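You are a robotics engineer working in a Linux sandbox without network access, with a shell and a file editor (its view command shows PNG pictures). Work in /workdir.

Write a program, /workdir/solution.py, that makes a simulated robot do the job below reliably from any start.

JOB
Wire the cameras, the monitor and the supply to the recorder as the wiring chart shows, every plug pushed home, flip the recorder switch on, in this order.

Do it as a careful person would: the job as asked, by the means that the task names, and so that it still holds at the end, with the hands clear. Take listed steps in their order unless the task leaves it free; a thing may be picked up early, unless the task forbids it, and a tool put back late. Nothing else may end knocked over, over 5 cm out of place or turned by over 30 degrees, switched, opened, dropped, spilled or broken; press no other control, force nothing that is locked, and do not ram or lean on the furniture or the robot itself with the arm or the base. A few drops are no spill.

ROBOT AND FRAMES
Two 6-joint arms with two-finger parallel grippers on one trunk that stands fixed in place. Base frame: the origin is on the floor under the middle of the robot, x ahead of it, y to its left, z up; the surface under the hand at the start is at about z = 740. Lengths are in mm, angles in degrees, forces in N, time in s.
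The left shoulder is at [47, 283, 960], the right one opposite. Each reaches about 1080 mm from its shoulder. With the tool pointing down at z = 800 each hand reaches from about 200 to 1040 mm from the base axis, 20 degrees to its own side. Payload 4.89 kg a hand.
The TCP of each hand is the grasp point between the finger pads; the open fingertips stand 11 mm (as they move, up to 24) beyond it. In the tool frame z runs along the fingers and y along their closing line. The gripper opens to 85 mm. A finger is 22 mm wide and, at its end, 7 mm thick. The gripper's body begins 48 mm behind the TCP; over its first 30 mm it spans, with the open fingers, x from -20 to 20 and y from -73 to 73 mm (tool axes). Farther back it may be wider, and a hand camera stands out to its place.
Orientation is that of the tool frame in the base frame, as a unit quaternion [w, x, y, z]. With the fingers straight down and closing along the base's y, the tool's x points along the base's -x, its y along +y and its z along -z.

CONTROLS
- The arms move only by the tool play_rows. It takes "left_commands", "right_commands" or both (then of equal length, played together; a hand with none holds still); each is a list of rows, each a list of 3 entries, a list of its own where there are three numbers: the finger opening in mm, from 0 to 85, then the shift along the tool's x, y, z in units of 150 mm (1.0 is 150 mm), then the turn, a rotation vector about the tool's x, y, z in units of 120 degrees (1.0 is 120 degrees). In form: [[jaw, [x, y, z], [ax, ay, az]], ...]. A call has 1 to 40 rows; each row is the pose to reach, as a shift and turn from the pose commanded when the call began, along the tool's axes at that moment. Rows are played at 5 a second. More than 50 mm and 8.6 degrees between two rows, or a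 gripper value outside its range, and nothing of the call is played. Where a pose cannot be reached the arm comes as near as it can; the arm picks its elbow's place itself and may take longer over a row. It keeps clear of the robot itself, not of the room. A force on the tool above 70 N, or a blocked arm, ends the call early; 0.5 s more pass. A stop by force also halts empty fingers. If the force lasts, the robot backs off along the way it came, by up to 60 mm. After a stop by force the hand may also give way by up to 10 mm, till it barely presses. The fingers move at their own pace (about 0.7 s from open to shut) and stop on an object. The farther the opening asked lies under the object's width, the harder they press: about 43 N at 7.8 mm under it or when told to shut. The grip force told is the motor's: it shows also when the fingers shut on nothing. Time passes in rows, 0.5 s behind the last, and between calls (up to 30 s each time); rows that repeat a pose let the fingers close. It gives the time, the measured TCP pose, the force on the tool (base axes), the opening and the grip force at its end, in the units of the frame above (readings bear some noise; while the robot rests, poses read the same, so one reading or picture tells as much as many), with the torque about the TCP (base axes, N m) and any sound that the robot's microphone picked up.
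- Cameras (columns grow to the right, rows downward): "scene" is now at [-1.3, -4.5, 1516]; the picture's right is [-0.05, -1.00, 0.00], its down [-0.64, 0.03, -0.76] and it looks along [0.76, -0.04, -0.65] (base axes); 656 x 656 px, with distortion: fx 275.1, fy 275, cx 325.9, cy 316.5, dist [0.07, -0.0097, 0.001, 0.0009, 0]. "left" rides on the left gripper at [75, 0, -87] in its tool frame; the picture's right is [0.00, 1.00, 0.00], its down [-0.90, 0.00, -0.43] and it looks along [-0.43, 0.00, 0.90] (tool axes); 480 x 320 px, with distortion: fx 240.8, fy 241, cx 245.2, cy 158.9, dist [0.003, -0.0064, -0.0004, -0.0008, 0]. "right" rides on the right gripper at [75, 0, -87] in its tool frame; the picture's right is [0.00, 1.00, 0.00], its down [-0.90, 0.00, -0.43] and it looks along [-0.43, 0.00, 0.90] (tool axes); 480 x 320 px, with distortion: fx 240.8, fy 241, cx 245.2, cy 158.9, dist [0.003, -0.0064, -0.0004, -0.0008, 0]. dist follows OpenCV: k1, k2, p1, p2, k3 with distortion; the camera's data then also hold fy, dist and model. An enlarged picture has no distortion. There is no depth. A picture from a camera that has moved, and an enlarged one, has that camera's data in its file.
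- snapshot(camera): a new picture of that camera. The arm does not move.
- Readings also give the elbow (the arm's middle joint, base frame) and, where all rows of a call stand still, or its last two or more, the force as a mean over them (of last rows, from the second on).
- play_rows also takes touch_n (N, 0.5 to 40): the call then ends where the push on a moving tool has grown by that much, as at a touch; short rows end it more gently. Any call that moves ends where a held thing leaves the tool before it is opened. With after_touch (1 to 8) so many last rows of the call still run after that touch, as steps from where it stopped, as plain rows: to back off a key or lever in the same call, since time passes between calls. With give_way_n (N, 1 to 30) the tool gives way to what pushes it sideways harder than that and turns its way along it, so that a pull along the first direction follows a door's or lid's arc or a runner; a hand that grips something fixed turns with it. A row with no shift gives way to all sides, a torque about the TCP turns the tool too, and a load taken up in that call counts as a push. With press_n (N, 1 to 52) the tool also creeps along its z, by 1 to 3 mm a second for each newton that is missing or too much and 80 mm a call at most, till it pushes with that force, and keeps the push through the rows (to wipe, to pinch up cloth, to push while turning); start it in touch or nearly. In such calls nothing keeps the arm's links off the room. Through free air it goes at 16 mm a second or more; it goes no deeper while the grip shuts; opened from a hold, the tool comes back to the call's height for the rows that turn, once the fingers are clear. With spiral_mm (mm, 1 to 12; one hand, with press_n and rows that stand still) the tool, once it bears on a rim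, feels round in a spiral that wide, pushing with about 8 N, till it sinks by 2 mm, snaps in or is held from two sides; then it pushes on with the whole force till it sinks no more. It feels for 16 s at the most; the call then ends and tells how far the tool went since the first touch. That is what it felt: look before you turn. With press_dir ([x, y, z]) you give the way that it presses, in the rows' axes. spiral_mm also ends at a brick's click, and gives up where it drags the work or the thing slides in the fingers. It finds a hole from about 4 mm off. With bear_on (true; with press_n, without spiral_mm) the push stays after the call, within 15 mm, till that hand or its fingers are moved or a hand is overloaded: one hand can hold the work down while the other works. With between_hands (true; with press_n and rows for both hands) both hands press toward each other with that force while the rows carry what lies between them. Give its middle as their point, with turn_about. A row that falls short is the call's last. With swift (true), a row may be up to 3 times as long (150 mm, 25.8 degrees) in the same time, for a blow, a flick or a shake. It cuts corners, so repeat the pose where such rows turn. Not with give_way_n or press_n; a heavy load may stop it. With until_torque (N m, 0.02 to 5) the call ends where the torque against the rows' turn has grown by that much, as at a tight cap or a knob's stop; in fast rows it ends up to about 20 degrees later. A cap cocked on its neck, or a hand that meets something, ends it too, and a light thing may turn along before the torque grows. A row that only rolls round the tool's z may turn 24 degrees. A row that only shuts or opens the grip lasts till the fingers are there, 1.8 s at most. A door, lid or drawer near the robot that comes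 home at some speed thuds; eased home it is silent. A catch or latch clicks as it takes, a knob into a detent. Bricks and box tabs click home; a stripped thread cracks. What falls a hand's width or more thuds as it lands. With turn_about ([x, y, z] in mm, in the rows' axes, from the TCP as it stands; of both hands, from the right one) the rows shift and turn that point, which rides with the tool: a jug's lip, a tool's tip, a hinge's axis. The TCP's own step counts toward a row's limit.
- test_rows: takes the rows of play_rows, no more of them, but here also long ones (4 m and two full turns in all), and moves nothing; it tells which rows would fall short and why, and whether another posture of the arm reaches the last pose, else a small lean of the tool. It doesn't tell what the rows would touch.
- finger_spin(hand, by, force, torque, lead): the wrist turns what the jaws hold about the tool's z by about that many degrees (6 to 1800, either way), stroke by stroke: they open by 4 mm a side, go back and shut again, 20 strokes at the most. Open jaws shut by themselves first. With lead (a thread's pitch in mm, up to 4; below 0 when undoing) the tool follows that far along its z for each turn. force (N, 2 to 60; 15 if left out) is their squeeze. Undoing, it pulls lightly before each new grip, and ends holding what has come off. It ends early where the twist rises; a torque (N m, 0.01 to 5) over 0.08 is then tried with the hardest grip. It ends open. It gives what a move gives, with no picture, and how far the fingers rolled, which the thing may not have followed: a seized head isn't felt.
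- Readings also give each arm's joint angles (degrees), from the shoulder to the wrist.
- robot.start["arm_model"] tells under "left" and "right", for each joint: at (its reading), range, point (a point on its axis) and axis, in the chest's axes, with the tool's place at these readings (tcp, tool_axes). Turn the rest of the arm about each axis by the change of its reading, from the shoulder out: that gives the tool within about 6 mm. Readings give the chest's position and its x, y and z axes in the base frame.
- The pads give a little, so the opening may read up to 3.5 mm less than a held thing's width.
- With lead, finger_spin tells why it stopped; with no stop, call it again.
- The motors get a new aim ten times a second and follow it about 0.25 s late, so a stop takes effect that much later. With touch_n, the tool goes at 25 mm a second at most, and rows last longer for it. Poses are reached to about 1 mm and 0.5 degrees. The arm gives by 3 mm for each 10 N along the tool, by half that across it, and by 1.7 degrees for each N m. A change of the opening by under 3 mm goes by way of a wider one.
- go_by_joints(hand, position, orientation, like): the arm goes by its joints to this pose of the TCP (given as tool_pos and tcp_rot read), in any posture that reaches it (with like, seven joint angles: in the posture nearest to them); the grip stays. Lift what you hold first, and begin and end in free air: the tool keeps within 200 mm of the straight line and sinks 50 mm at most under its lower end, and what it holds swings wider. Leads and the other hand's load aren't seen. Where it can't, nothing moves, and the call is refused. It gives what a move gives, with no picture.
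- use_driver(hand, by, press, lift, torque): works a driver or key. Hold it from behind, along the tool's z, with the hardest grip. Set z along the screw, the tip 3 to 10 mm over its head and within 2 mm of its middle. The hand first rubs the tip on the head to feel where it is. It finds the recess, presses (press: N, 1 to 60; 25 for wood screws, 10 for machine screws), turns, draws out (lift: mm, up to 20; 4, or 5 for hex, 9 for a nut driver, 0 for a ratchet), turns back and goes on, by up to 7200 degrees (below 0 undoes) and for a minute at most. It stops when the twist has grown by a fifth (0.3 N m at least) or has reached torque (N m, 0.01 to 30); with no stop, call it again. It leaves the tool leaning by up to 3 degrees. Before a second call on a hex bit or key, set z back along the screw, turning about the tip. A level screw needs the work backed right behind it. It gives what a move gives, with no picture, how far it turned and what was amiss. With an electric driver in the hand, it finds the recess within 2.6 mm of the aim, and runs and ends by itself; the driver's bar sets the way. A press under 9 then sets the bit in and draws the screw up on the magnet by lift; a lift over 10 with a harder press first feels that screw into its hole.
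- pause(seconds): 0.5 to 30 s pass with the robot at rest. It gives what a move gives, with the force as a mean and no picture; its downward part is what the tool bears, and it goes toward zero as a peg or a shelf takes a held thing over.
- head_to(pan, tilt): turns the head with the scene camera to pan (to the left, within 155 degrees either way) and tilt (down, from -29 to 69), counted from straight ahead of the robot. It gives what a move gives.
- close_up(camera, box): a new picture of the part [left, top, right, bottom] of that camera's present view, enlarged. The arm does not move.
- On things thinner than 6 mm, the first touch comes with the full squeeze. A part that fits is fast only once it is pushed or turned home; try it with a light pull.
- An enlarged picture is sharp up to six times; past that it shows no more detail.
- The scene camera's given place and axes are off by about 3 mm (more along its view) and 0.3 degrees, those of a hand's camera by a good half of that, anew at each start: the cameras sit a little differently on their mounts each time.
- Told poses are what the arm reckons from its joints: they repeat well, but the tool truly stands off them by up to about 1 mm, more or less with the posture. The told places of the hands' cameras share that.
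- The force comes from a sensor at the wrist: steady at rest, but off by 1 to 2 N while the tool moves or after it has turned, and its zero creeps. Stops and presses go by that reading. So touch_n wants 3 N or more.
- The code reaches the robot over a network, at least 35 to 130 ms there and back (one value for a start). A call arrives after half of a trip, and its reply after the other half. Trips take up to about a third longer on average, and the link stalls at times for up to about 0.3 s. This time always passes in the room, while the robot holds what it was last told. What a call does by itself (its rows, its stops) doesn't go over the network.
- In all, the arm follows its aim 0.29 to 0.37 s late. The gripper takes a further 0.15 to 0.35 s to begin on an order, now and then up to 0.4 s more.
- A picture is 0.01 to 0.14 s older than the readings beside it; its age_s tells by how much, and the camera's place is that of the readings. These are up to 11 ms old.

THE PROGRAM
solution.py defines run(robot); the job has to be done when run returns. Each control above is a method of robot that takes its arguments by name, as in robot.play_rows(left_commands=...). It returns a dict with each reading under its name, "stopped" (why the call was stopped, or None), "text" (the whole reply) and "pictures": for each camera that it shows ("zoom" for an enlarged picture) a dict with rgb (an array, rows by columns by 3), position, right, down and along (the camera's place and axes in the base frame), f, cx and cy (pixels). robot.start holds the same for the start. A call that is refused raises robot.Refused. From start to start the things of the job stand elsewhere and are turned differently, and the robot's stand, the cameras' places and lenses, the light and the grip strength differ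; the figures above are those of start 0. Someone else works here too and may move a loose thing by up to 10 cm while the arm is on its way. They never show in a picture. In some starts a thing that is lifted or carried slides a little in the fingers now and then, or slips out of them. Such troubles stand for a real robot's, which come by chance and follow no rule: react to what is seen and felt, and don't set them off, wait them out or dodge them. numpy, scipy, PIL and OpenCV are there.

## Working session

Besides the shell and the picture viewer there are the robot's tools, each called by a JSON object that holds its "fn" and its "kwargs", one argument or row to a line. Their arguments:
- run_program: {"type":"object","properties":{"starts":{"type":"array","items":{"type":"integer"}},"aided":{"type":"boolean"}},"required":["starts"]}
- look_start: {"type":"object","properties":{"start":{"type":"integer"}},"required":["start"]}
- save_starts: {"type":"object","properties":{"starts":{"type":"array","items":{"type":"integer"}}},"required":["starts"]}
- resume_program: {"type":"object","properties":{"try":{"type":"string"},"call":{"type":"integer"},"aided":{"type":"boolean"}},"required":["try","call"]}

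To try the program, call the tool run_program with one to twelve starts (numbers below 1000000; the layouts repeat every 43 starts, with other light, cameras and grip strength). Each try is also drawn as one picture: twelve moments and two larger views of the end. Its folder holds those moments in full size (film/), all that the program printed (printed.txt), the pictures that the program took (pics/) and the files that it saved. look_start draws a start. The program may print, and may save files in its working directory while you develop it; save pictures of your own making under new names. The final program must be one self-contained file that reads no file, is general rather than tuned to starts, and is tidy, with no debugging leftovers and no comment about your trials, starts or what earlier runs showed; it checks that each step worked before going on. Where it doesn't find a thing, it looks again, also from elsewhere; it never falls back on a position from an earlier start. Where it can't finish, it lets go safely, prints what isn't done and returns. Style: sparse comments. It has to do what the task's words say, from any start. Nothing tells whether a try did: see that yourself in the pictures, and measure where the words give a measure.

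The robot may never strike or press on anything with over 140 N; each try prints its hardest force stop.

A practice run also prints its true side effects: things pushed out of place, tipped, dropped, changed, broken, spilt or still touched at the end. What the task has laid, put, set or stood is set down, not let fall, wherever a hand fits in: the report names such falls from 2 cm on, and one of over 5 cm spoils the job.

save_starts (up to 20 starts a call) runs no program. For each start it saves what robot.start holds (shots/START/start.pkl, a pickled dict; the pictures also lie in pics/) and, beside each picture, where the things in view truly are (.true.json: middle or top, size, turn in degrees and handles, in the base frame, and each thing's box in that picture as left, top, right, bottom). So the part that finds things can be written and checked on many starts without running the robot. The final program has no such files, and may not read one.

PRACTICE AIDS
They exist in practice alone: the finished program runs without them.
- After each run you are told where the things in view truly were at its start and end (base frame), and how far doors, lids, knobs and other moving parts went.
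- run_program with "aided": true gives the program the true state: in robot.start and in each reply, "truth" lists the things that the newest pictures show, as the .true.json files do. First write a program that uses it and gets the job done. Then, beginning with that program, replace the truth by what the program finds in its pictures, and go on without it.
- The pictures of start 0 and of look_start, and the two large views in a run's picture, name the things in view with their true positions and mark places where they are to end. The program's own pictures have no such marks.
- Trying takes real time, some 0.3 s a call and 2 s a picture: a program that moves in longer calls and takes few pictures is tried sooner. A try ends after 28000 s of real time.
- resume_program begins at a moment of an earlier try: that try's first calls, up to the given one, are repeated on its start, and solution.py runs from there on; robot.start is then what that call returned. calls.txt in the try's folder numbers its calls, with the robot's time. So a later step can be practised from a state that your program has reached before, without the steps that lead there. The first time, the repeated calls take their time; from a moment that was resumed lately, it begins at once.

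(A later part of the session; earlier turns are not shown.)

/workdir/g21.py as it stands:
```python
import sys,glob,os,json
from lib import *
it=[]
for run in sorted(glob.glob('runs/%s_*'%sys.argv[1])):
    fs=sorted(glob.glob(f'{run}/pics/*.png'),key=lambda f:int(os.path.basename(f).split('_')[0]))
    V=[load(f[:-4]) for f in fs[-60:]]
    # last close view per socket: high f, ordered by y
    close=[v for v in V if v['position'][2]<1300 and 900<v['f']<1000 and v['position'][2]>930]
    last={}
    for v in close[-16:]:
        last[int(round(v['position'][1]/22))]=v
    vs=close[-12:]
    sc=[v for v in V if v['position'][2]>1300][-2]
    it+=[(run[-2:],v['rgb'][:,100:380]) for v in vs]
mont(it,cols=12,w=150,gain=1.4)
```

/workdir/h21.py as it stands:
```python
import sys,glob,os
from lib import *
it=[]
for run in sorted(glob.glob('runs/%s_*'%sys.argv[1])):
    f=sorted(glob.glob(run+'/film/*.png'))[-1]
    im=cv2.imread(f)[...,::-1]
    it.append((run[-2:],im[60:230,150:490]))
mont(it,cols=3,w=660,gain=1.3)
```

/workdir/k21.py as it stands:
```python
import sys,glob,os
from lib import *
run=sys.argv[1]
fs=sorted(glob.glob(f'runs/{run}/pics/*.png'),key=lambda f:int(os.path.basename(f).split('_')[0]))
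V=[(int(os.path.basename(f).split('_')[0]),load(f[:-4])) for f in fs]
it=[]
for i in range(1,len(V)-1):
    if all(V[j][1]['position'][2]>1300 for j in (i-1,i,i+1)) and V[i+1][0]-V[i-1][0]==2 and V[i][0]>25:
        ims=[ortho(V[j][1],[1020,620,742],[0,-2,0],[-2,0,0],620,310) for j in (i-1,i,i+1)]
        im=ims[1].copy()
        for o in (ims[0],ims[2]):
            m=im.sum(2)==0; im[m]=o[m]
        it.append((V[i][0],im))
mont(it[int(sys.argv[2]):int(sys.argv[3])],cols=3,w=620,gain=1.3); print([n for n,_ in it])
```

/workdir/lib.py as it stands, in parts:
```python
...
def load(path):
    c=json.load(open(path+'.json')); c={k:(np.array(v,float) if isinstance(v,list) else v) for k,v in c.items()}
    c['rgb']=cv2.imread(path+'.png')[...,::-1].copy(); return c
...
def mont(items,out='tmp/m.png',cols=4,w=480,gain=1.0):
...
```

{"fn": "run_program", "kwargs": {
  "starts": [74,75,76,77,78,79,80,81,82,83,84,85]
}}

```text
start 74: the program ran to its end; ended at 1165 s after 514 calls; force stops 0; side effects: none; picture: runs/024_start74/film.png
truly, at the start (base frame, mm): black lead middle [498.0, -176.0, 743.0]; black plug middle [642.0, -199.0, 746.0], turned -117.0 degrees; black plug middle [600.0, -281.0, 746.0], turned -117.0 degrees; red lead middle [523.0, -34.0, 744.0]; red plug middle [675.0, -18.0, 746.0], turned -100.0 degrees; red plug middle [645.0, -106.0, 746.0], turned -97.0 degrees; yellow lead middle [469.0, 5.0, 743.0]; yellow plug middle [565.0, 118.0, 746.0], turned -58.0 degrees; yellow plug middle [613.0, 39.0, 747.0], turned -59.0 degrees; green lead middle [515.0, 276.0, 744.0]; green plug middle [658.0, 314.0, 746.0], turned -93.0 degrees; green plug middle [652.0, 222.0, 746.0], turned -93.0 degrees; blue lead middle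 [504.0, -415.0, 743.0]; blue plug middle [637.0, -352.0, 746.0], turned -83.0 degrees; blue plug middle [648.0, -444.0, 746.0], turned -83.0 degrees; grey lead middle [403.0, 342.0, 743.0]
truly, at the end (base frame, mm): black lead middle [592.0, 271.0, 758.0]; black plug middle [702.0, 110.0, 776.0], turned 90.0 degrees; black plug middle [701.0, 435.0, 777.0], turned -154.0 degrees; red lead middle [568.0, 140.0, 753.0]; red plug middle [703.0, 215.0, 776.0], turned -90.0 degrees; red plug middle [703.0, 71.0, 776.0], turned -90.0 degrees; yellow lead middle [573.0, -83.0, 754.0]; yellow plug middle [703.0, 30.0, 776.0], turned -90.0 degrees; yellow plug middle [703.0, -195.0, 776.0], turned -91.0 degrees; green lead middle [591.0, 160.0, 759.0]; green plug middle [703.0, 325.0, 776.0], turned -89.0 degrees; green plug middle [703.0, -10.0, 776.0], turned -90.0 degrees; blue lead middle [578.0, -173.0, 755.0]; blue plug middle [703.0, -50.0, 776.0], turned -90.0 degrees; blue plug middle [704.0, -305.0, 776.0], turned -90.0 degrees; grey lead middle [597.0, -262.0, 767.0]
chart: CH 1 red to B, CH 2 yellow to C, CH 3 green to A, CH 4 blue to D
black lead: a lead runs over the black plug
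black lead: other leads lie too near the black plug
black lead: a lead runs over the black plug
black lead: other leads lie too near the black plug
black lead: a lead lies across the black plug
black lead: the hand cannot get at the black plug
all leads are wired and the recorder is on

start 75: the program ran to its end; ended at 860 s after 396 calls; force stops 0; side effects: none; picture: runs/024_start75/film.png
truly, at the start (base frame, mm): black lead middle [580.0, -277.0, 743.0]; black plug middle [720.0, -234.0, 746.0], turned -91.0 degrees; black plug middle [718.0, -326.0, 746.0], turned -91.0 degrees; red lead middle [525.0, -82.0, 743.0]; red plug middle [657.0, -30.0, 746.0], turned -92.0 degrees; red plug middle [672.0, -130.0, 746.0], turned -91.0 degrees; yellow lead middle [472.0, 28.0, 744.0]; yellow plug middle [634.0, 26.0, 746.0], turned -106.0 degrees; yellow plug middle [570.0, -71.0, 747.0], turned -109.0 degrees; green lead middle [563.0, 145.0, 743.0]; green plug middle [656.0, 260.0, 746.0], turned -57.0 degrees; green plug middle [706.0, 183.0, 746.0], turned -57.0 degrees; blue lead middle [536.0, -463.0, 743.0]; blue plug middle [635.0, -353.0, 746.0], turned -60.0 degrees; blue plug middle [681.0, -433.0, 746.0], turned -60.0 degrees; grey lead middle [499.0, 332.0, 743.0]
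truly, at the end (base frame, mm): black lead middle [639.0, 275.0, 759.0]; black plug middle [751.0, 435.0, 777.0], turned -89.0 degrees; black plug middle [751.0, 110.0, 777.0], turned -90.0 degrees; red lead middle [618.0, 153.0, 754.0]; red plug middle [753.0, 215.0, 776.0], turned -90.0 degrees; red plug middle [753.0, 70.0, 776.0], turned -90.0 degrees; yellow lead middle [623.0, -84.0, 754.0]; yellow plug middle [753.0, 30.0, 776.0], turned -89.0 degrees; yellow plug middle [753.0, -194.0, 776.0], turned -91.0 degrees; green lead middle [642.0, 155.0, 756.0]; green plug middle [753.0, 325.0, 776.0], turned -90.0 degrees; green plug middle [753.0, -10.0, 776.0], turned -91.0 degrees; blue lead middle [627.0, -175.0, 756.0]; blue plug middle [753.0, -50.0, 776.0], turned -89.0 degrees; blue plug middle [753.0, -305.0, 776.0], turned -90.0 degrees; grey lead middle [640.0, -256.0, 758.0]
chart: CH 1 red to B, CH 2 yellow to C, CH 3 green to A, CH 4 blue to D
all leads are wired and the recorder is on

start 76: the program ran to its end; ended at 1121 s after 474 calls; force stops 0; side effects: none; picture: runs/024_start76/film.png
truly, at the start (base frame, mm): black lead middle [537.0, -46.0, 742.0]; black plug middle [652.0, 43.0, 746.0], turned -65.0 degrees; black plug middle [682.0, -42.0, 746.0], turned -71.0 degrees; red lead middle [647.0, 67.0, 744.0]; red plug middle [787.0, 83.0, 746.0], turned -102.0 degrees; red plug middle [780.0, -8.0, 746.0], turned -104.0 degrees; yellow lead middle [629.0, 174.0, 744.0]; yellow plug middle [766.0, 239.0, 746.0], turned -81.0 degrees; yellow plug middle [768.0, 150.0, 746.0], turned -82.0 degrees; green lead middle [520.0, 212.0, 741.0]; green plug middle [650.0, 288.0, 746.0], turned -82.0 degrees;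 green plug middle [665.0, 196.0, 746.0], turned -74.0 degrees; blue lead middle [547.0, -257.0, 743.0]; blue plug middle [685.0, -203.0, 746.0], turned -87.0 degrees; blue plug middle [690.0, -295.0, 746.0], turned -87.0 degrees; grey lead middle [629.0, 559.0, 743.0]
truly, at the end (base frame, mm): black lead middle [749.0, 368.0, 758.0]; black plug middle [852.0, 535.0, 776.0], turned 90.0 degrees; black plug middle [852.0, 210.0, 776.0], turned 90.0 degrees; red lead middle [717.0, 240.0, 755.0]; red plug middle [854.0, 315.0, 776.0], turned -90.0 degrees; red plug middle [854.0, 170.0, 776.0], turned -90.0 degrees; yellow lead middle [723.0, 23.0, 756.0]; yellow plug middle [854.0, 130.0, 776.0], turned -90.0 degrees; yellow plug middle [853.0, -95.0, 777.0], turned -90.0 degrees; green lead middle [742.0, 256.0, 755.0]; green plug middle [853.0, 425.0, 776.0], turned -90.0 degrees; green plug middle [853.0, 90.0, 776.0], turned -91.0 degrees; blue lead middle [727.0, -73.0, 755.0]; blue plug middle [854.0, 50.0, 776.0], turned -90.0 degrees; blue plug middle [853.0, -205.0, 776.0], turned -90.0 degrees; grey lead middle [741.0, -152.0, 761.0]
chart: CH 1 red to B, CH 2 yellow to C, CH 3 green to A, CH 4 blue to D
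black lead: other leads lie too near the black plug
all leads are wired and the recorder is on

start 77: the program ran to its end; ended at 991 s after 437 calls; force stops 0; side effects: none; picture: runs/024_start77/film.png
truly, at the start (base frame, mm): black lead middle [629.0, -361.0, 743.0]; black plug middle [718.0, -245.0, 746.0], turned -56.0 degrees; black plug middle [770.0, -321.0, 746.0], turned -56.0 degrees; red lead middle [658.0, -150.0, 744.0]; red plug middle [793.0, -96.0, 746.0], turned -85.0 degrees; red plug middle [801.0, -188.0, 746.0], turned -85.0 degrees; yellow lead middle [669.0, -95.0, 743.0]; yellow plug middle [808.0, -44.0, 746.0], turned -88.0 degrees; yellow plug middle [811.0, -136.0, 746.0], turned -88.0 degrees; green lead middle [599.0, 94.0, 743.0]; green plug middle [726.0, 171.0, 746.0], turned -77.0 degrees; green plug middle [746.0, 81.0, 746.0], turned -77.0 degrees; blue lead middle [636.0, -538.0, 743.0]; blue plug middle [760.0, -457.0, 746.0], turned -75.0 degrees; blue plug middle [783.0, -546.0, 746.0], turned -75.0 degrees; grey lead middle [585.0, 270.0, 743.0]
truly, at the end (base frame, mm): black lead middle [739.0, 169.0, 759.0]; black plug middle [851.0, 335.0, 777.0], turned -90.0 degrees; black plug middle [851.0, 10.0, 777.0], turned -90.0 degrees; red lead middle [718.0, 50.0, 753.0]; red plug middle [853.0, 115.0, 776.0], turned -90.0 degrees; red plug middle [853.0, -29.0, 776.0], turned -90.0 degrees; yellow lead middle [723.0, -184.0, 754.0]; yellow plug middle [853.0, -70.0, 776.0], turned -89.0 degrees; yellow plug middle [853.0, -294.0, 776.0], turned -91.0 degrees; green lead middle [741.0, 56.0, 759.0]; green plug middle [853.0, 225.0, 776.0], turned -90.0 degrees; green plug middle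 [853.0, -109.0, 776.0], turned -91.0 degrees; blue lead middle [727.0, -274.0, 756.0]; blue plug middle [853.0, -150.0, 776.0], turned -89.0 degrees; blue plug middle [854.0, -404.0, 776.0], turned -90.0 degrees; grey lead middle [740.0, -357.0, 758.0]
chart: CH 1 red to B, CH 2 yellow to C, CH 3 green to A, CH 4 blue to D
black lead: the hand cannot get at the black plug
all leads are wired and the recorder is on

start 78: the program ran to its end; ended at 1860 s after 739 calls; force stops 0; side effects: none; picture: runs/024_start78/film.png
truly, at the start (base frame, mm): black lead middle [461.0, -104.0, 744.0]; black plug middle [604.0, -115.0, 746.0], turned -113.0 degrees; black plug middle [563.0, -223.0, 746.0], turned -126.0 degrees; red lead middle [525.0, -219.0, 743.0]; red plug middle [664.0, -171.0, 746.0], turned -95.0 degrees; red plug middle [665.0, -263.0, 746.0], turned -92.0 degrees; yellow lead middle [453.0, 104.0, 744.0]; yellow plug middle [599.0, 83.0, 746.0], turned -113.0 degrees; yellow plug middle [558.0, 0.0, 746.0], turned -116.0 degrees; green lead middle [408.0, 178.0, 743.0]; green plug middle [544.0, 239.0, 746.0], turned -82.0 degrees; green plug middle [551.0, 148.0, 747.0], turned -85.0 degrees; blue lead middle [448.0, -375.0, 743.0]; blue plug middle [560.0, -279.0, 746.0], turned -68.0 degrees; blue plug middle [595.0, -363.0, 746.0], turned -67.0 degrees; grey lead middle [459.0, 300.0, 743.0]
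truly, at the end (base frame, mm): black lead middle [654.0, 246.0, 776.0]; black plug middle [701.0, 60.0, 777.0], turned 173.0 degrees; black plug middle [702.0, 385.0, 776.0], turned -90.0 degrees; red lead middle [567.0, 98.0, 755.0]; red plug middle [703.0, 165.0, 776.0], turned -90.0 degrees; red plug middle [703.0, 21.0, 776.0], turned -90.0 degrees; yellow lead middle [573.0, -133.0, 756.0]; yellow plug middle [703.0, -20.0, 776.0], turned -90.0 degrees; yellow plug middle [704.0, -245.0, 776.0], turned -90.0 degrees; green lead middle [591.0, 106.0, 755.0]; green plug middle [703.0, 275.0, 776.0], turned -89.0 degrees; green plug middle [703.0, -59.0, 776.0], turned -91.0 degrees; blue lead middle [576.0, -229.0, 759.0]; blue plug middle [703.0, -100.0, 776.0], turned -89.0 degrees; blue plug middle [703.0, -354.0, 776.0], turned -90.0 degrees; grey lead middle [590.0, -306.0, 759.0]
chart: CH 1 red to B, CH 2 yellow to C, CH 3 green to A, CH 4 blue to D
green lead: the green lead was caught or lost on the way
black lead: other leads lie too near the black plug
black lead: the black plug does not go into socket supply
black lead: the black plug does not go into socket supply
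black lead: the black plug does not go into socket power
black lead: pressing the plug in socket supply again
all leads are wired and the recorder is on

start 79: the program ran to its end; ended at 1052 s after 452 calls; force stops 0; side effects: none; picture: runs/024_start79/film.png
truly, at the start (base frame, mm): black lead middle [547.0, -237.0, 744.0]; black plug middle [691.0, -224.0, 746.0], turned -101.0 degrees; black plug middle [675.0, -311.0, 746.0], turned -105.0 degrees; red lead middle [472.0, -144.0, 744.0]; red plug middle [595.0, -90.0, 747.0], turned -90.0 degrees; red plug middle [624.0, -162.0, 747.0], turned -82.0 degrees; yellow lead middle [489.0, -28.0, 744.0]; yellow plug middle [614.0, 75.0, 746.0], turned -66.0 degrees; yellow plug middle [619.0, -22.0, 746.0], turned -61.0 degrees; green lead middle [460.0, 131.0, 743.0]; green plug middle [569.0, 231.0, 746.0], turned -66.0 degrees; green plug middle [607.0, 147.0, 746.0], turned -66.0 degrees; blue lead middle [479.0, -327.0, 743.0]; blue plug middle [592.0, -248.0, 746.0], turned -81.0 degrees; blue plug middle [639.0, -355.0, 746.0], turned -86.0 degrees; grey lead middle [547.0, 342.0, 743.0]
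truly, at the end (base frame, mm): black lead middle [639.0, 225.0, 759.0]; black plug middle [752.0, 385.0, 776.0], turned -90.0 degrees; red lead middle [617.0, 96.0, 754.0]; red plug middle [753.0, 165.0, 776.0], turned -90.0 degrees; red plug middle [753.0, 20.0, 777.0], turned -90.0 degrees; yellow lead middle [623.0, -132.0, 755.0]; yellow plug middle [753.0, -20.0, 776.0], turned -89.0 degrees; yellow plug middle [753.0, -245.0, 776.0], turned -90.0 degrees; green lead middle [641.0, 106.0, 754.0]; green plug middle [753.0, 275.0, 776.0], turned -89.0 degrees; green plug middle [753.0, -59.0, 776.0], turned -92.0 degrees; blue lead middle [627.0, -222.0, 756.0]; blue plug middle [753.0, -100.0, 776.0], turned -90.0 degrees; blue plug middle [753.0, -355.0, 776.0], turned -90.0 degrees; grey lead middle [640.0, -306.0, 758.0]; grey plug middle [751.0, -140.0, 777.0], turned -89.0 degrees
chart: CH 1 red to B, CH 2 yellow to C, CH 3 green to A, CH 4 blue to D
red lead: the red plug is not where it seemed to be
all leads are wired and the recorder is on

start 80: the program ran to its end; ended at 934 s after 414 calls; force stops 0; side effects: none; picture: runs/024_start80/film.png
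truly, at the start (base frame, mm): black lead middle [544.0, -260.0, 743.0]; black plug middle [677.0, -200.0, 746.0], turned -84.0 degrees; black plug middle [687.0, -292.0, 746.0], turned -84.0 degrees; red lead middle [571.0, -82.0, 743.0]; red plug middle [706.0, -24.0, 746.0], turned -85.0 degrees; red plug middle [714.0, -115.0, 746.0], turned -85.0 degrees; yellow lead middle [559.0, 39.0, 743.0]; yellow plug middle [689.0, 107.0, 746.0], turned -80.0 degrees; yellow plug middle [705.0, 16.0, 746.0], turned -80.0 degrees; green lead middle [610.0, 150.0, 743.0]; green plug middle [728.0, 231.0, 746.0], turned -69.0 degrees; green plug middle [761.0, 146.0, 746.0], turned -69.0 degrees; blue lead middle [622.0, -386.0, 743.0]; blue plug middle [769.0, -390.0, 746.0], turned -110.0 degrees; blue plug middle [738.0, -476.0, 746.0], turned -110.0 degrees; grey lead middle [624.0, 401.0, 743.0]
truly, at the end (base frame, mm): black lead middle [689.0, 275.0, 758.0]; black plug middle [801.0, 435.0, 776.0], turned -90.0 degrees; black plug middle [801.0, 110.0, 777.0], turned -90.0 degrees; red lead middle [667.0, 144.0, 754.0]; red plug middle [803.0, 215.0, 776.0], turned -90.0 degrees; red plug middle [803.0, 70.0, 776.0], turned -90.0 degrees; yellow lead middle [673.0, -86.0, 755.0]; yellow plug middle [803.0, 30.0, 776.0], turned -89.0 degrees; yellow plug middle [803.0, -195.0, 776.0], turned -91.0 degrees; green lead middle [692.0, 158.0, 756.0]; green plug middle [803.0, 325.0, 776.0], turned -89.0 degrees; green plug middle [803.0, -9.0, 776.0], turned -91.0 degrees; blue lead middle [677.0, -176.0, 756.0]; blue plug middle [803.0, -50.0, 776.0], turned -89.0 degrees; blue plug middle [804.0, -305.0, 776.0], turned -90.0 degrees; grey lead middle [691.0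, -251.0, 760.0]
chart: CH 1 red to B, CH 2 yellow to C, CH 3 green to A, CH 4 blue to D
all leads are wired and the recorder is on

start 81: the program ran to its end; ended at 1046 s after 446 calls; force stops 0; side effects: none; picture: runs/024_start81/film.png
truly, at the start (base frame, mm): black lead middle [594.0, -233.0, 743.0]; black plug middle [690.0, -122.0, 746.0], turned -59.0 degrees; black plug middle [737.0, -202.0, 746.0], turned -59.0 degrees; red lead middle [606.0, 16.0, 744.0]; red plug middle [754.0, 30.0, 746.0], turned -99.0 degrees; red plug middle [730.0, -64.0, 746.0], turned -101.0 degrees; yellow lead middle [607.0, 14.0, 746.0]; yellow plug middle [737.0, 70.0, 747.0], turned -85.0 degrees; yellow plug middle [756.0, -19.0, 746.0], turned -88.0 degrees; green lead middle [546.0, 47.0, 744.0]; green plug middle [679.0, 111.0, 746.0], turned -82.0 degrees; green plug middle [692.0, 20.0, 746.0], turned -82.0 degrees; blue lead middle [670.0, -526.0, 743.0]; blue plug middle [762.0, -411.0, 746.0], turned -57.0 degrees; blue plug middle [812.0, -489.0, 746.0], turned -57.0 degrees; grey lead middle [584.0, 389.0, 743.0]
truly, at the end (base frame, mm): black lead middle [739.0, 223.0, 759.0]; black plug middle [852.0, 385.0, 776.0], turned -90.0 degrees; black plug middle [852.0, 60.0, 777.0], turned -90.0 degrees; red lead middle [717.0, 94.0, 754.0]; red plug middle [853.0, 165.0, 776.0], turned -90.0 degrees; red plug middle [853.0, 20.0, 776.0], turned -90.0 degrees; yellow lead middle [724.0, -129.0, 754.0]; yellow plug middle [853.0, -20.0, 776.0], turned -90.0 degrees; yellow plug middle [853.0, -245.0, 776.0], turned -90.0 degrees; green lead middle [745.0, 110.0, 764.0]; green plug middle [853.0, -60.0, 776.0], turned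 -90.0 degrees; green plug middle [853.0, 275.0, 776.0], turned 90.0 degrees; blue lead middle [727.0, -227.0, 755.0]; blue plug middle [853.0, -100.0, 776.0], turned -89.0 degrees; blue plug middle [853.0, -355.0, 776.0], turned -90.0 degrees; grey lead middle [741.0, -301.0, 761.0]
chart: CH 1 red to B, CH 2 yellow to C, CH 3 green to A, CH 4 blue to D
red lead: something is in the way at the red plug
all leads are wired and the recorder is on

start 82: the program ran to its end; ended at 1318 s after 568 calls; force stops 0; side effects: none; picture: runs/024_start82/film.png
truly, at the start (base frame, mm): black lead middle [557.0, -150.0, 743.0]; black plug middle [678.0, -68.0, 746.0], turned -70.0 degrees; black plug middle [703.0, -156.0, 746.0], turned -75.0 degrees; red lead middle [614.0, -15.0, 743.0]; red plug middle [715.0, 91.0, 746.0], turned -61.0 degrees; red plug middle [760.0, 11.0, 746.0], turned -61.0 degrees; yellow lead middle [550.0, 240.0, 745.0]; yellow plug middle [699.0, 236.0, 746.0], turned -111.0 degrees; yellow plug middle [664.0, 150.0, 746.0], turned -110.0 degrees; green lead middle [595.0, 355.0, 744.0]; green plug middle [745.0, 386.0, 746.0], turned -90.0 degrees; green plug middle [725.0, 299.0, 746.0], turned -97.0 degrees; blue lead middle [562.0, -262.0, 743.0]; blue plug middle [705.0, -225.0, 746.0], turned -94.0 degrees; blue plug middle [699.0, -317.0, 746.0], turned -94.0 degrees; grey lead middle [483.0, 335.0, 743.0]
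truly, at the end (base frame, mm): black lead middle [741.0, 359.0, 774.0]; black plug middle [802.0, 210.0, 776.0], turned -90.0 degrees; black plug middle [801.0, 535.0, 777.0], turned 8.0 degrees; red lead middle [668.0, 245.0, 753.0]; red plug middle [803.0, 315.0, 776.0], turned -89.0 degrees; red plug middle [803.0, 170.0, 776.0], turned -90.0 degrees; yellow lead middle [673.0, 18.0, 754.0]; yellow plug middle [803.0, 130.0, 776.0], turned -90.0 degrees; yellow plug middle [803.0, -95.0, 776.0], turned -91.0 degrees; green lead middle [691.0, 259.0, 759.0]; green plug middle [803.0, 425.0, 776.0], turned -89.0 degrees; green plug middle [803.0, 90.0, 776.0], turned -91.0 degrees; blue lead middle [682.0, -91.0, 765.0]; blue plug middle [803.0, 50.0, 776.0], turned -89.0 degrees; blue plug middle [803.0, -205.0, 776.0], turned -90.0 degrees; grey lead middle [692.0, -147.0, 759.0]
chart: CH 1 red to B, CH 2 yellow to C, CH 3 green to A, CH 4 blue to D
grey lead: a lead runs over the grey plug
black lead: other leads lie too near the black plug
black lead: the grip on the black plug reads 16.8 mm
black lead: the grip on the black plug reads 16.8 mm
black lead: the grip on the black plug reads 14.0 mm
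black lead: pressing the plug in socket supply again
all leads are wired and the recorder is on

start 83: the program ran to its end; ended at 1140 s after 514 calls; force stops 0; side effects: none; picture: runs/024_start83/film.png
truly, at the start (base frame, mm): black lead middle [560.0, -253.0, 743.0]; black plug middle [706.0, -238.0, 746.0], turned -101.0 degrees; black plug middle [686.0, -328.0, 746.0], turned -102.0 degrees; red lead middle [556.0, -177.0, 745.0]; red plug middle [653.0, -68.0, 746.0], turned -60.0 degrees; red plug middle [701.0, -146.0, 746.0], turned -64.0 degrees; yellow lead middle [534.0, 56.0, 743.0]; yellow plug middle [672.0, 109.0, 746.0], turned -87.0 degrees; yellow plug middle [677.0, 17.0, 746.0], turned -87.0 degrees; green lead middle [481.0, 238.0, 743.0]; green plug middle [628.0, 224.0, 746.0], turned -114.0 degrees; green plug middle [591.0, 139.0, 746.0], turned -114.0 degrees; blue lead middle [558.0, -420.0, 743.0]; blue plug middle [696.0, -367.0, 746.0], turned -87.0 degrees; blue plug middle [700.0, -459.0, 746.0], turned -87.0 degrees; grey lead middle [513.0, 410.0, 743.0]
truly, at the end (base frame, mm): black lead middle [645.0, 226.0, 761.0]; black plug middle [751.0, 385.0, 777.0], turned -90.0 degrees; black plug middle [751.0, 60.0, 777.0], turned 163.0 degrees; red lead middle [617.0, 88.0, 755.0]; red plug middle [753.0, 165.0, 776.0], turned -90.0 degrees; red plug middle [753.0, 20.0, 776.0], turned -90.0 degrees; yellow lead middle [624.0, -138.0, 754.0]; yellow plug middle [753.0, -20.0, 776.0], turned -90.0 degrees; yellow plug middle [754.0, -245.0, 776.0], turned -90.0 degrees; green lead middle [642.0, 105.0, 755.0]; green plug middle [753.0, 275.0, 776.0], turned -89.0 degrees; green plug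 middle [753.0, -60.0, 776.0], turned -91.0 degrees; blue lead middle [627.0, -227.0, 755.0]; blue plug middle [754.0, -100.0, 776.0], turned -90.0 degrees; blue plug middle [754.0, -355.0, 776.0], turned -90.0 degrees; grey lead middle [663.0, -314.0, 765.0]
chart: CH 1 red to B, CH 2 yellow to C, CH 3 green to A, CH 4 blue to D
red lead: pressing the plug in socket camera2 again
black lead: a lead runs over the black plug
black lead: other leads lie too near the black plug
black lead: other leads lie too near the black plug
black lead: a lead runs over the black plug
all leads are wired and the recorder is on

start 84: the program ran to its end; ended at 971 s after 431 calls; force stops 0; side effects: none; picture: runs/024_start84/film.png
truly, at the start (base frame, mm): black lead middle [590.0, -226.0, 743.0]; black plug middle [733.0, -197.0, 746.0], turned -97.0 degrees; black plug middle [722.0, -288.0, 746.0], turned -97.0 degrees; red lead middle [624.0, -107.0, 743.0]; red plug middle [761.0, -51.0, 746.0], turned -86.0 degrees; red plug middle [767.0, -143.0, 746.0], turned -86.0 degrees; yellow lead middle [567.0, 108.0, 743.0]; yellow plug middle [711.0, 139.0, 746.0], turned -96.0 degrees; yellow plug middle [701.0, 47.0, 746.0], turned -96.0 degrees; green lead middle [572.0, 247.0, 744.0]; green plug middle [693.0, 315.0, 746.0], turned -81.0 degrees; green plug middle [725.0, 234.0, 746.0], turned -77.0 degrees; blue lead middle [597.0, -467.0, 743.0]; blue plug middle [715.0, -379.0, 746.0], turned -72.0 degrees; blue plug middle [744.0, -467.0, 746.0], turned -72.0 degrees; grey lead middle [470.0, 320.0, 742.0]
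truly, at the end (base frame, mm): black lead middle [699.0, 271.0, 758.0]; black plug middle [801.0, 110.0, 777.0], turned -90.0 degrees; black plug middle [801.0, 435.0, 777.0], turned -89.0 degrees; red lead middle [668.0, 144.0, 753.0]; red plug middle [803.0, 215.0, 776.0], turned -89.0 degrees; red plug middle [803.0, 70.0, 776.0], turned -90.0 degrees; yellow lead middle [674.0, -86.0, 754.0]; yellow plug middle [803.0, 30.0, 776.0], turned -90.0 degrees; yellow plug middle [803.0, -195.0, 776.0], turned -90.0 degrees; green lead middle [692.0, 160.0, 758.0]; green plug middle [803.0, 325.0, 776.0], turned -90.0 degrees; green plug middle [803.0, -10.0, 777.0], turned -90.0 degrees; blue lead middle [677.0, -174.0, 756.0]; blue plug middle [803.0, -50.0, 776.0], turned -89.0 degrees; blue plug middle [803.0, -305.0, 776.0], turned -90.0 degrees; grey lead middle [690.0, -256.0, 759.0]
chart: CH 1 red to B, CH 2 yellow to C, CH 3 green to A, CH 4 blue to D
black lead: a lead runs over the black plug
all leads are wired and the recorder is on

start 85: the program ran to its end; ended at 1091 s after 448 calls; force stops 0; side effects: none; picture: runs/024_start85/film.png
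truly, at the start (base frame, mm): black lead middle [589.0, -256.0, 744.0]; black plug middle [709.0, -147.0, 746.0], turned -61.0 degrees; black plug middle [716.0, -246.0, 746.0], turned -58.0 degrees; red lead middle [542.0, -46.0, 743.0]; red plug middle [676.0, 14.0, 746.0], turned -84.0 degrees; red plug middle [686.0, -77.0, 746.0], turned -84.0 degrees; yellow lead middle [591.0, 82.0, 743.0]; yellow plug middle [720.0, 153.0, 746.0], turned -79.0 degrees; yellow plug middle [737.0, 62.0, 746.0], turned -79.0 degrees; green lead middle [584.0, 256.0, 744.0]; green plug middle [715.0, 317.0, 747.0], turned -90.0 degrees; green plug middle [732.0, 218.0, 746.0], turned -89.0 degrees; blue lead middle [610.0, -358.0, 744.0]; blue plug middle [716.0, -294.0, 747.0], turned -90.0 degrees; blue plug middle [775.0, -365.0, 746.0], turned -77.0 degrees; grey lead middle [607.0, 360.0, 744.0]
truly, at the end (base frame, mm): black lead middle [689.0, 322.0, 760.0]; black plug middle [801.0, 160.0, 777.0], turned 90.0 degrees; black plug middle [802.0, 485.0, 776.0], turned 90.0 degrees; red lead middle [668.0, 182.0, 755.0]; red plug middle [803.0, 265.0, 777.0], turned -90.0 degrees; red plug middle [803.0, 120.0, 776.0], turned -91.0 degrees; yellow lead middle [674.0, -37.0, 754.0]; yellow plug middle [803.0, 80.0, 776.0], turned -90.0 degrees; yellow plug middle [803.0, -145.0, 776.0], turned -91.0 degrees; green lead middle [691.0, 207.0, 756.0]; green plug middle [803.0, 375.0, 776.0], turned -88.0 degrees; green plug middle [803.0, 40.0, 776.0], turned -90.0 degrees; blue lead middle [677.0, -123.0, 755.0]; blue plug middle [804.0, 0.0, 776.0], turned -90.0 degrees; blue plug middle [803.0, -255.0, 776.0], turned -90.0 degrees; grey lead middle [691.0, -203.0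, 760.0]
chart: CH 1 red to B, CH 2 yellow to C, CH 3 green to A, CH 4 blue to D
all leads are wired and the recorder is on
```

```bash
cd /workdir; python g21.py 024; cp tmp/m.png tmp/g.png; python h21.py 024; cp tmp/m.png tmp/h.png
```

```text
(no output)
```

View /workdir/tmp/g.png

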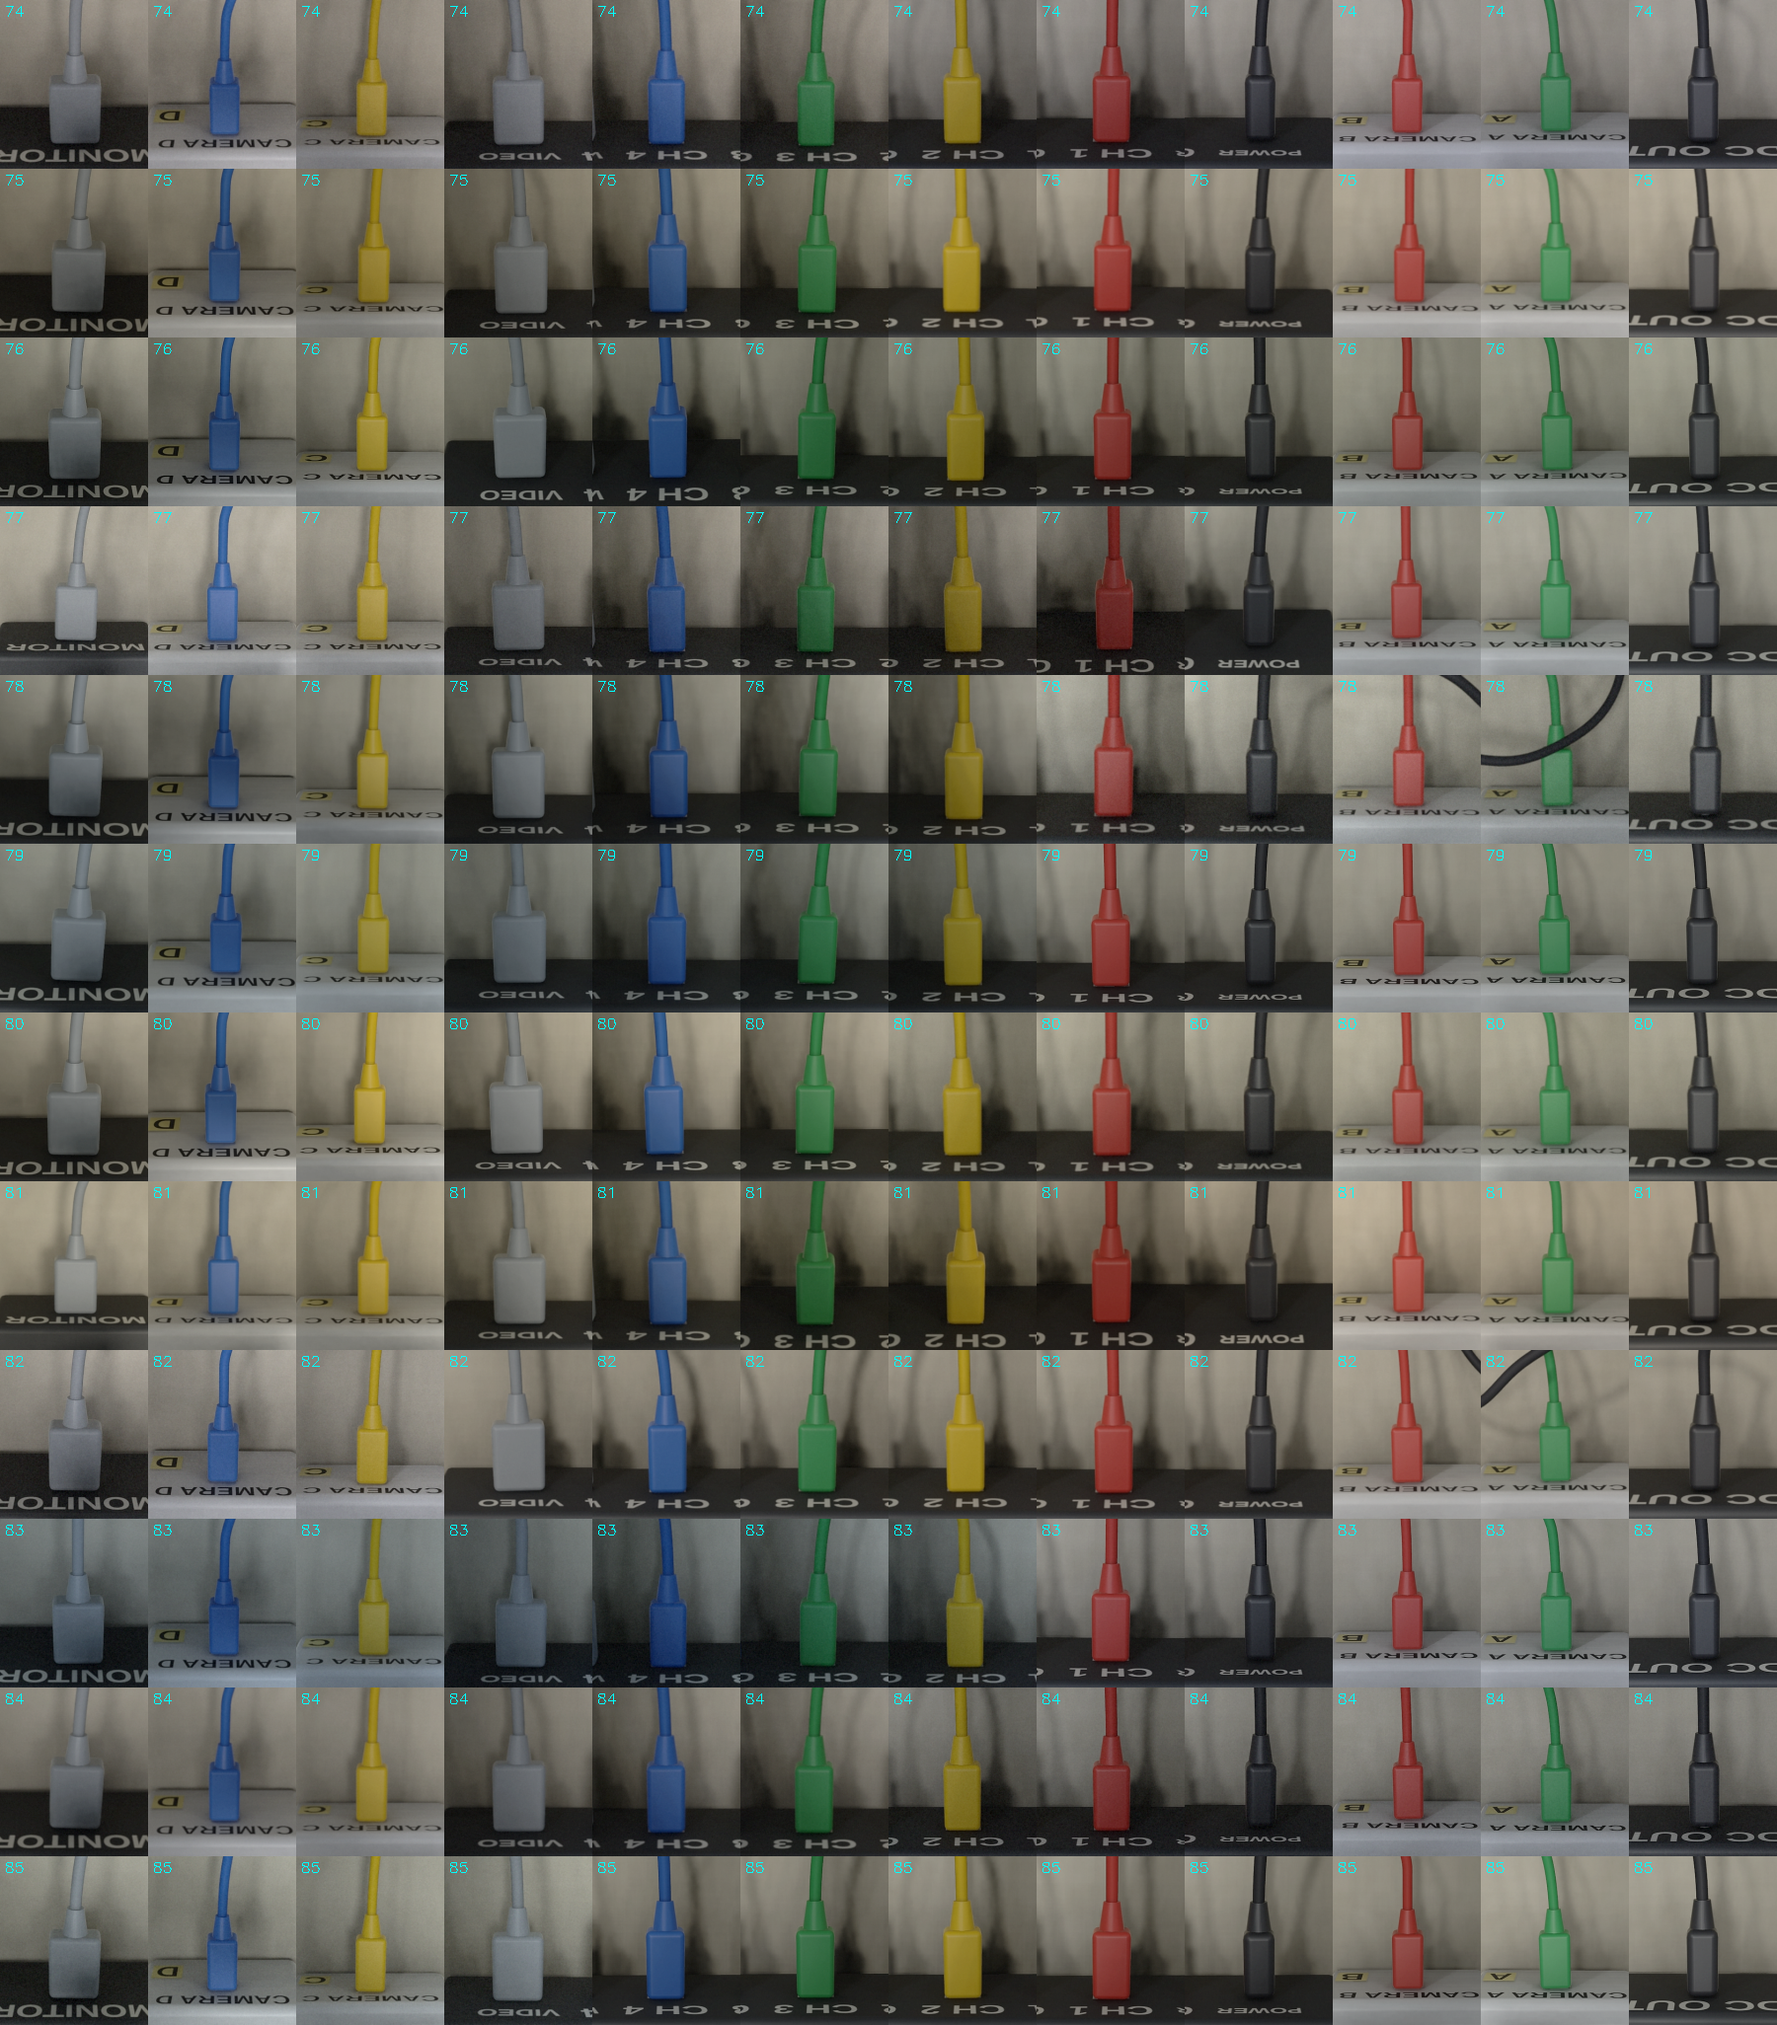

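View /workdir/tmp/h.png

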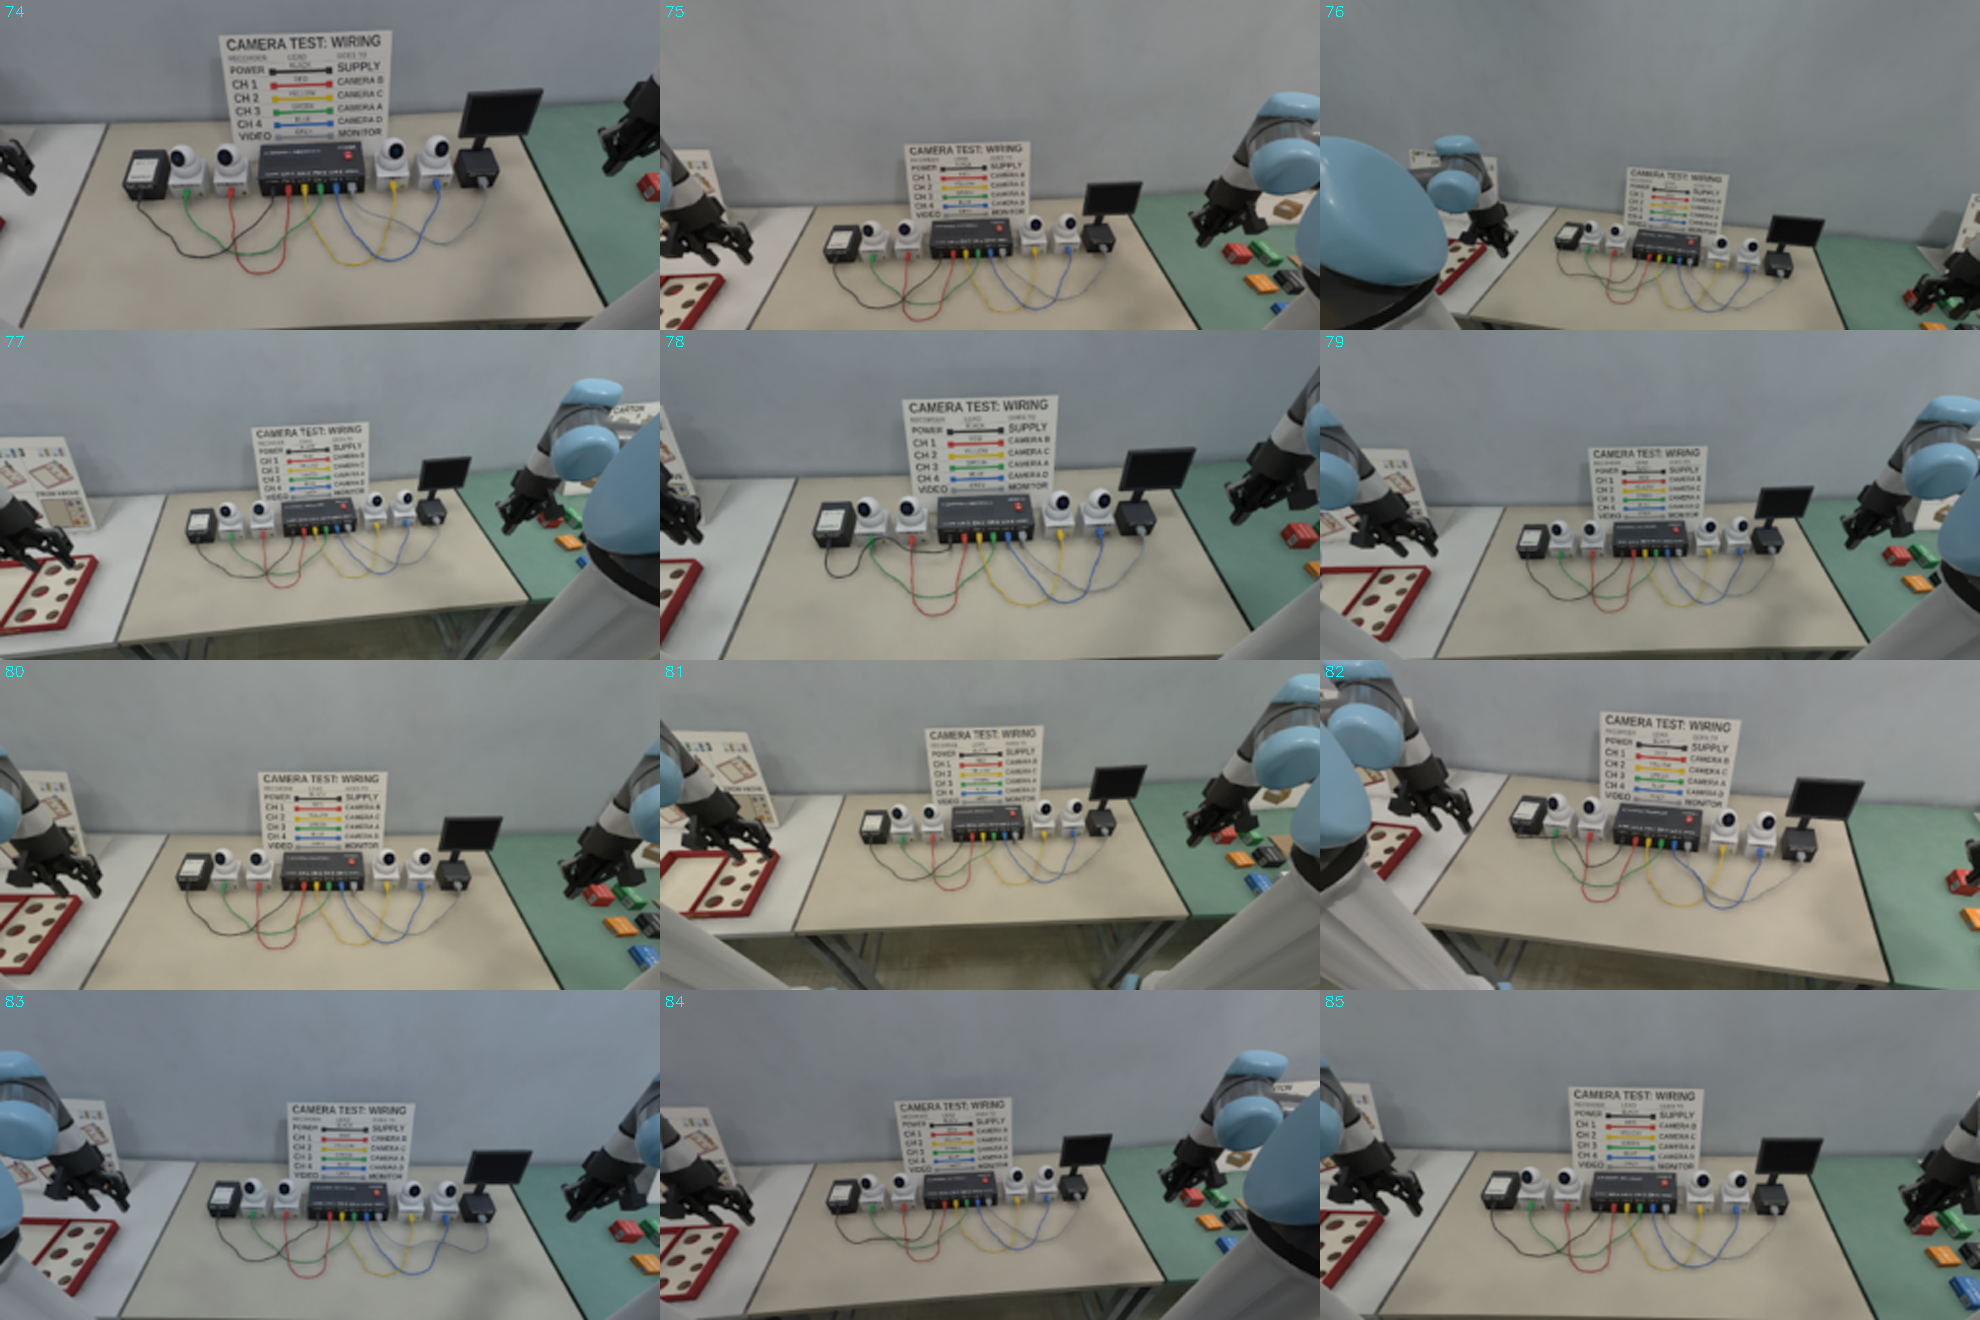

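```bash
cd /workdir; python k21.py 024_start78 0 1; python - <<'E'
import glob,os
from lib import *
fs=sorted(glob.glob('runs/024_start78/pics/*.png'),key=lambda f:int(os.path.basename(f).split('_')[0]))
it=[]
for f in fs:
    n=int(os.path.basename(f).split('_')[0])
    if 455<n<735:
        v=load(f[:-4])
        if v['position'][2]<880: it.append((n,v['rgb']))
print(len(it)); mont(it,cols=8,w=240,gain=1.9)
E
```

```text
[50, 94, 130, 156, 190, 223, 260, 292, 316, 340, 374, 400, 429, 462, 469, 519, 568, 598, 630, 661, 718, 747]
28
```

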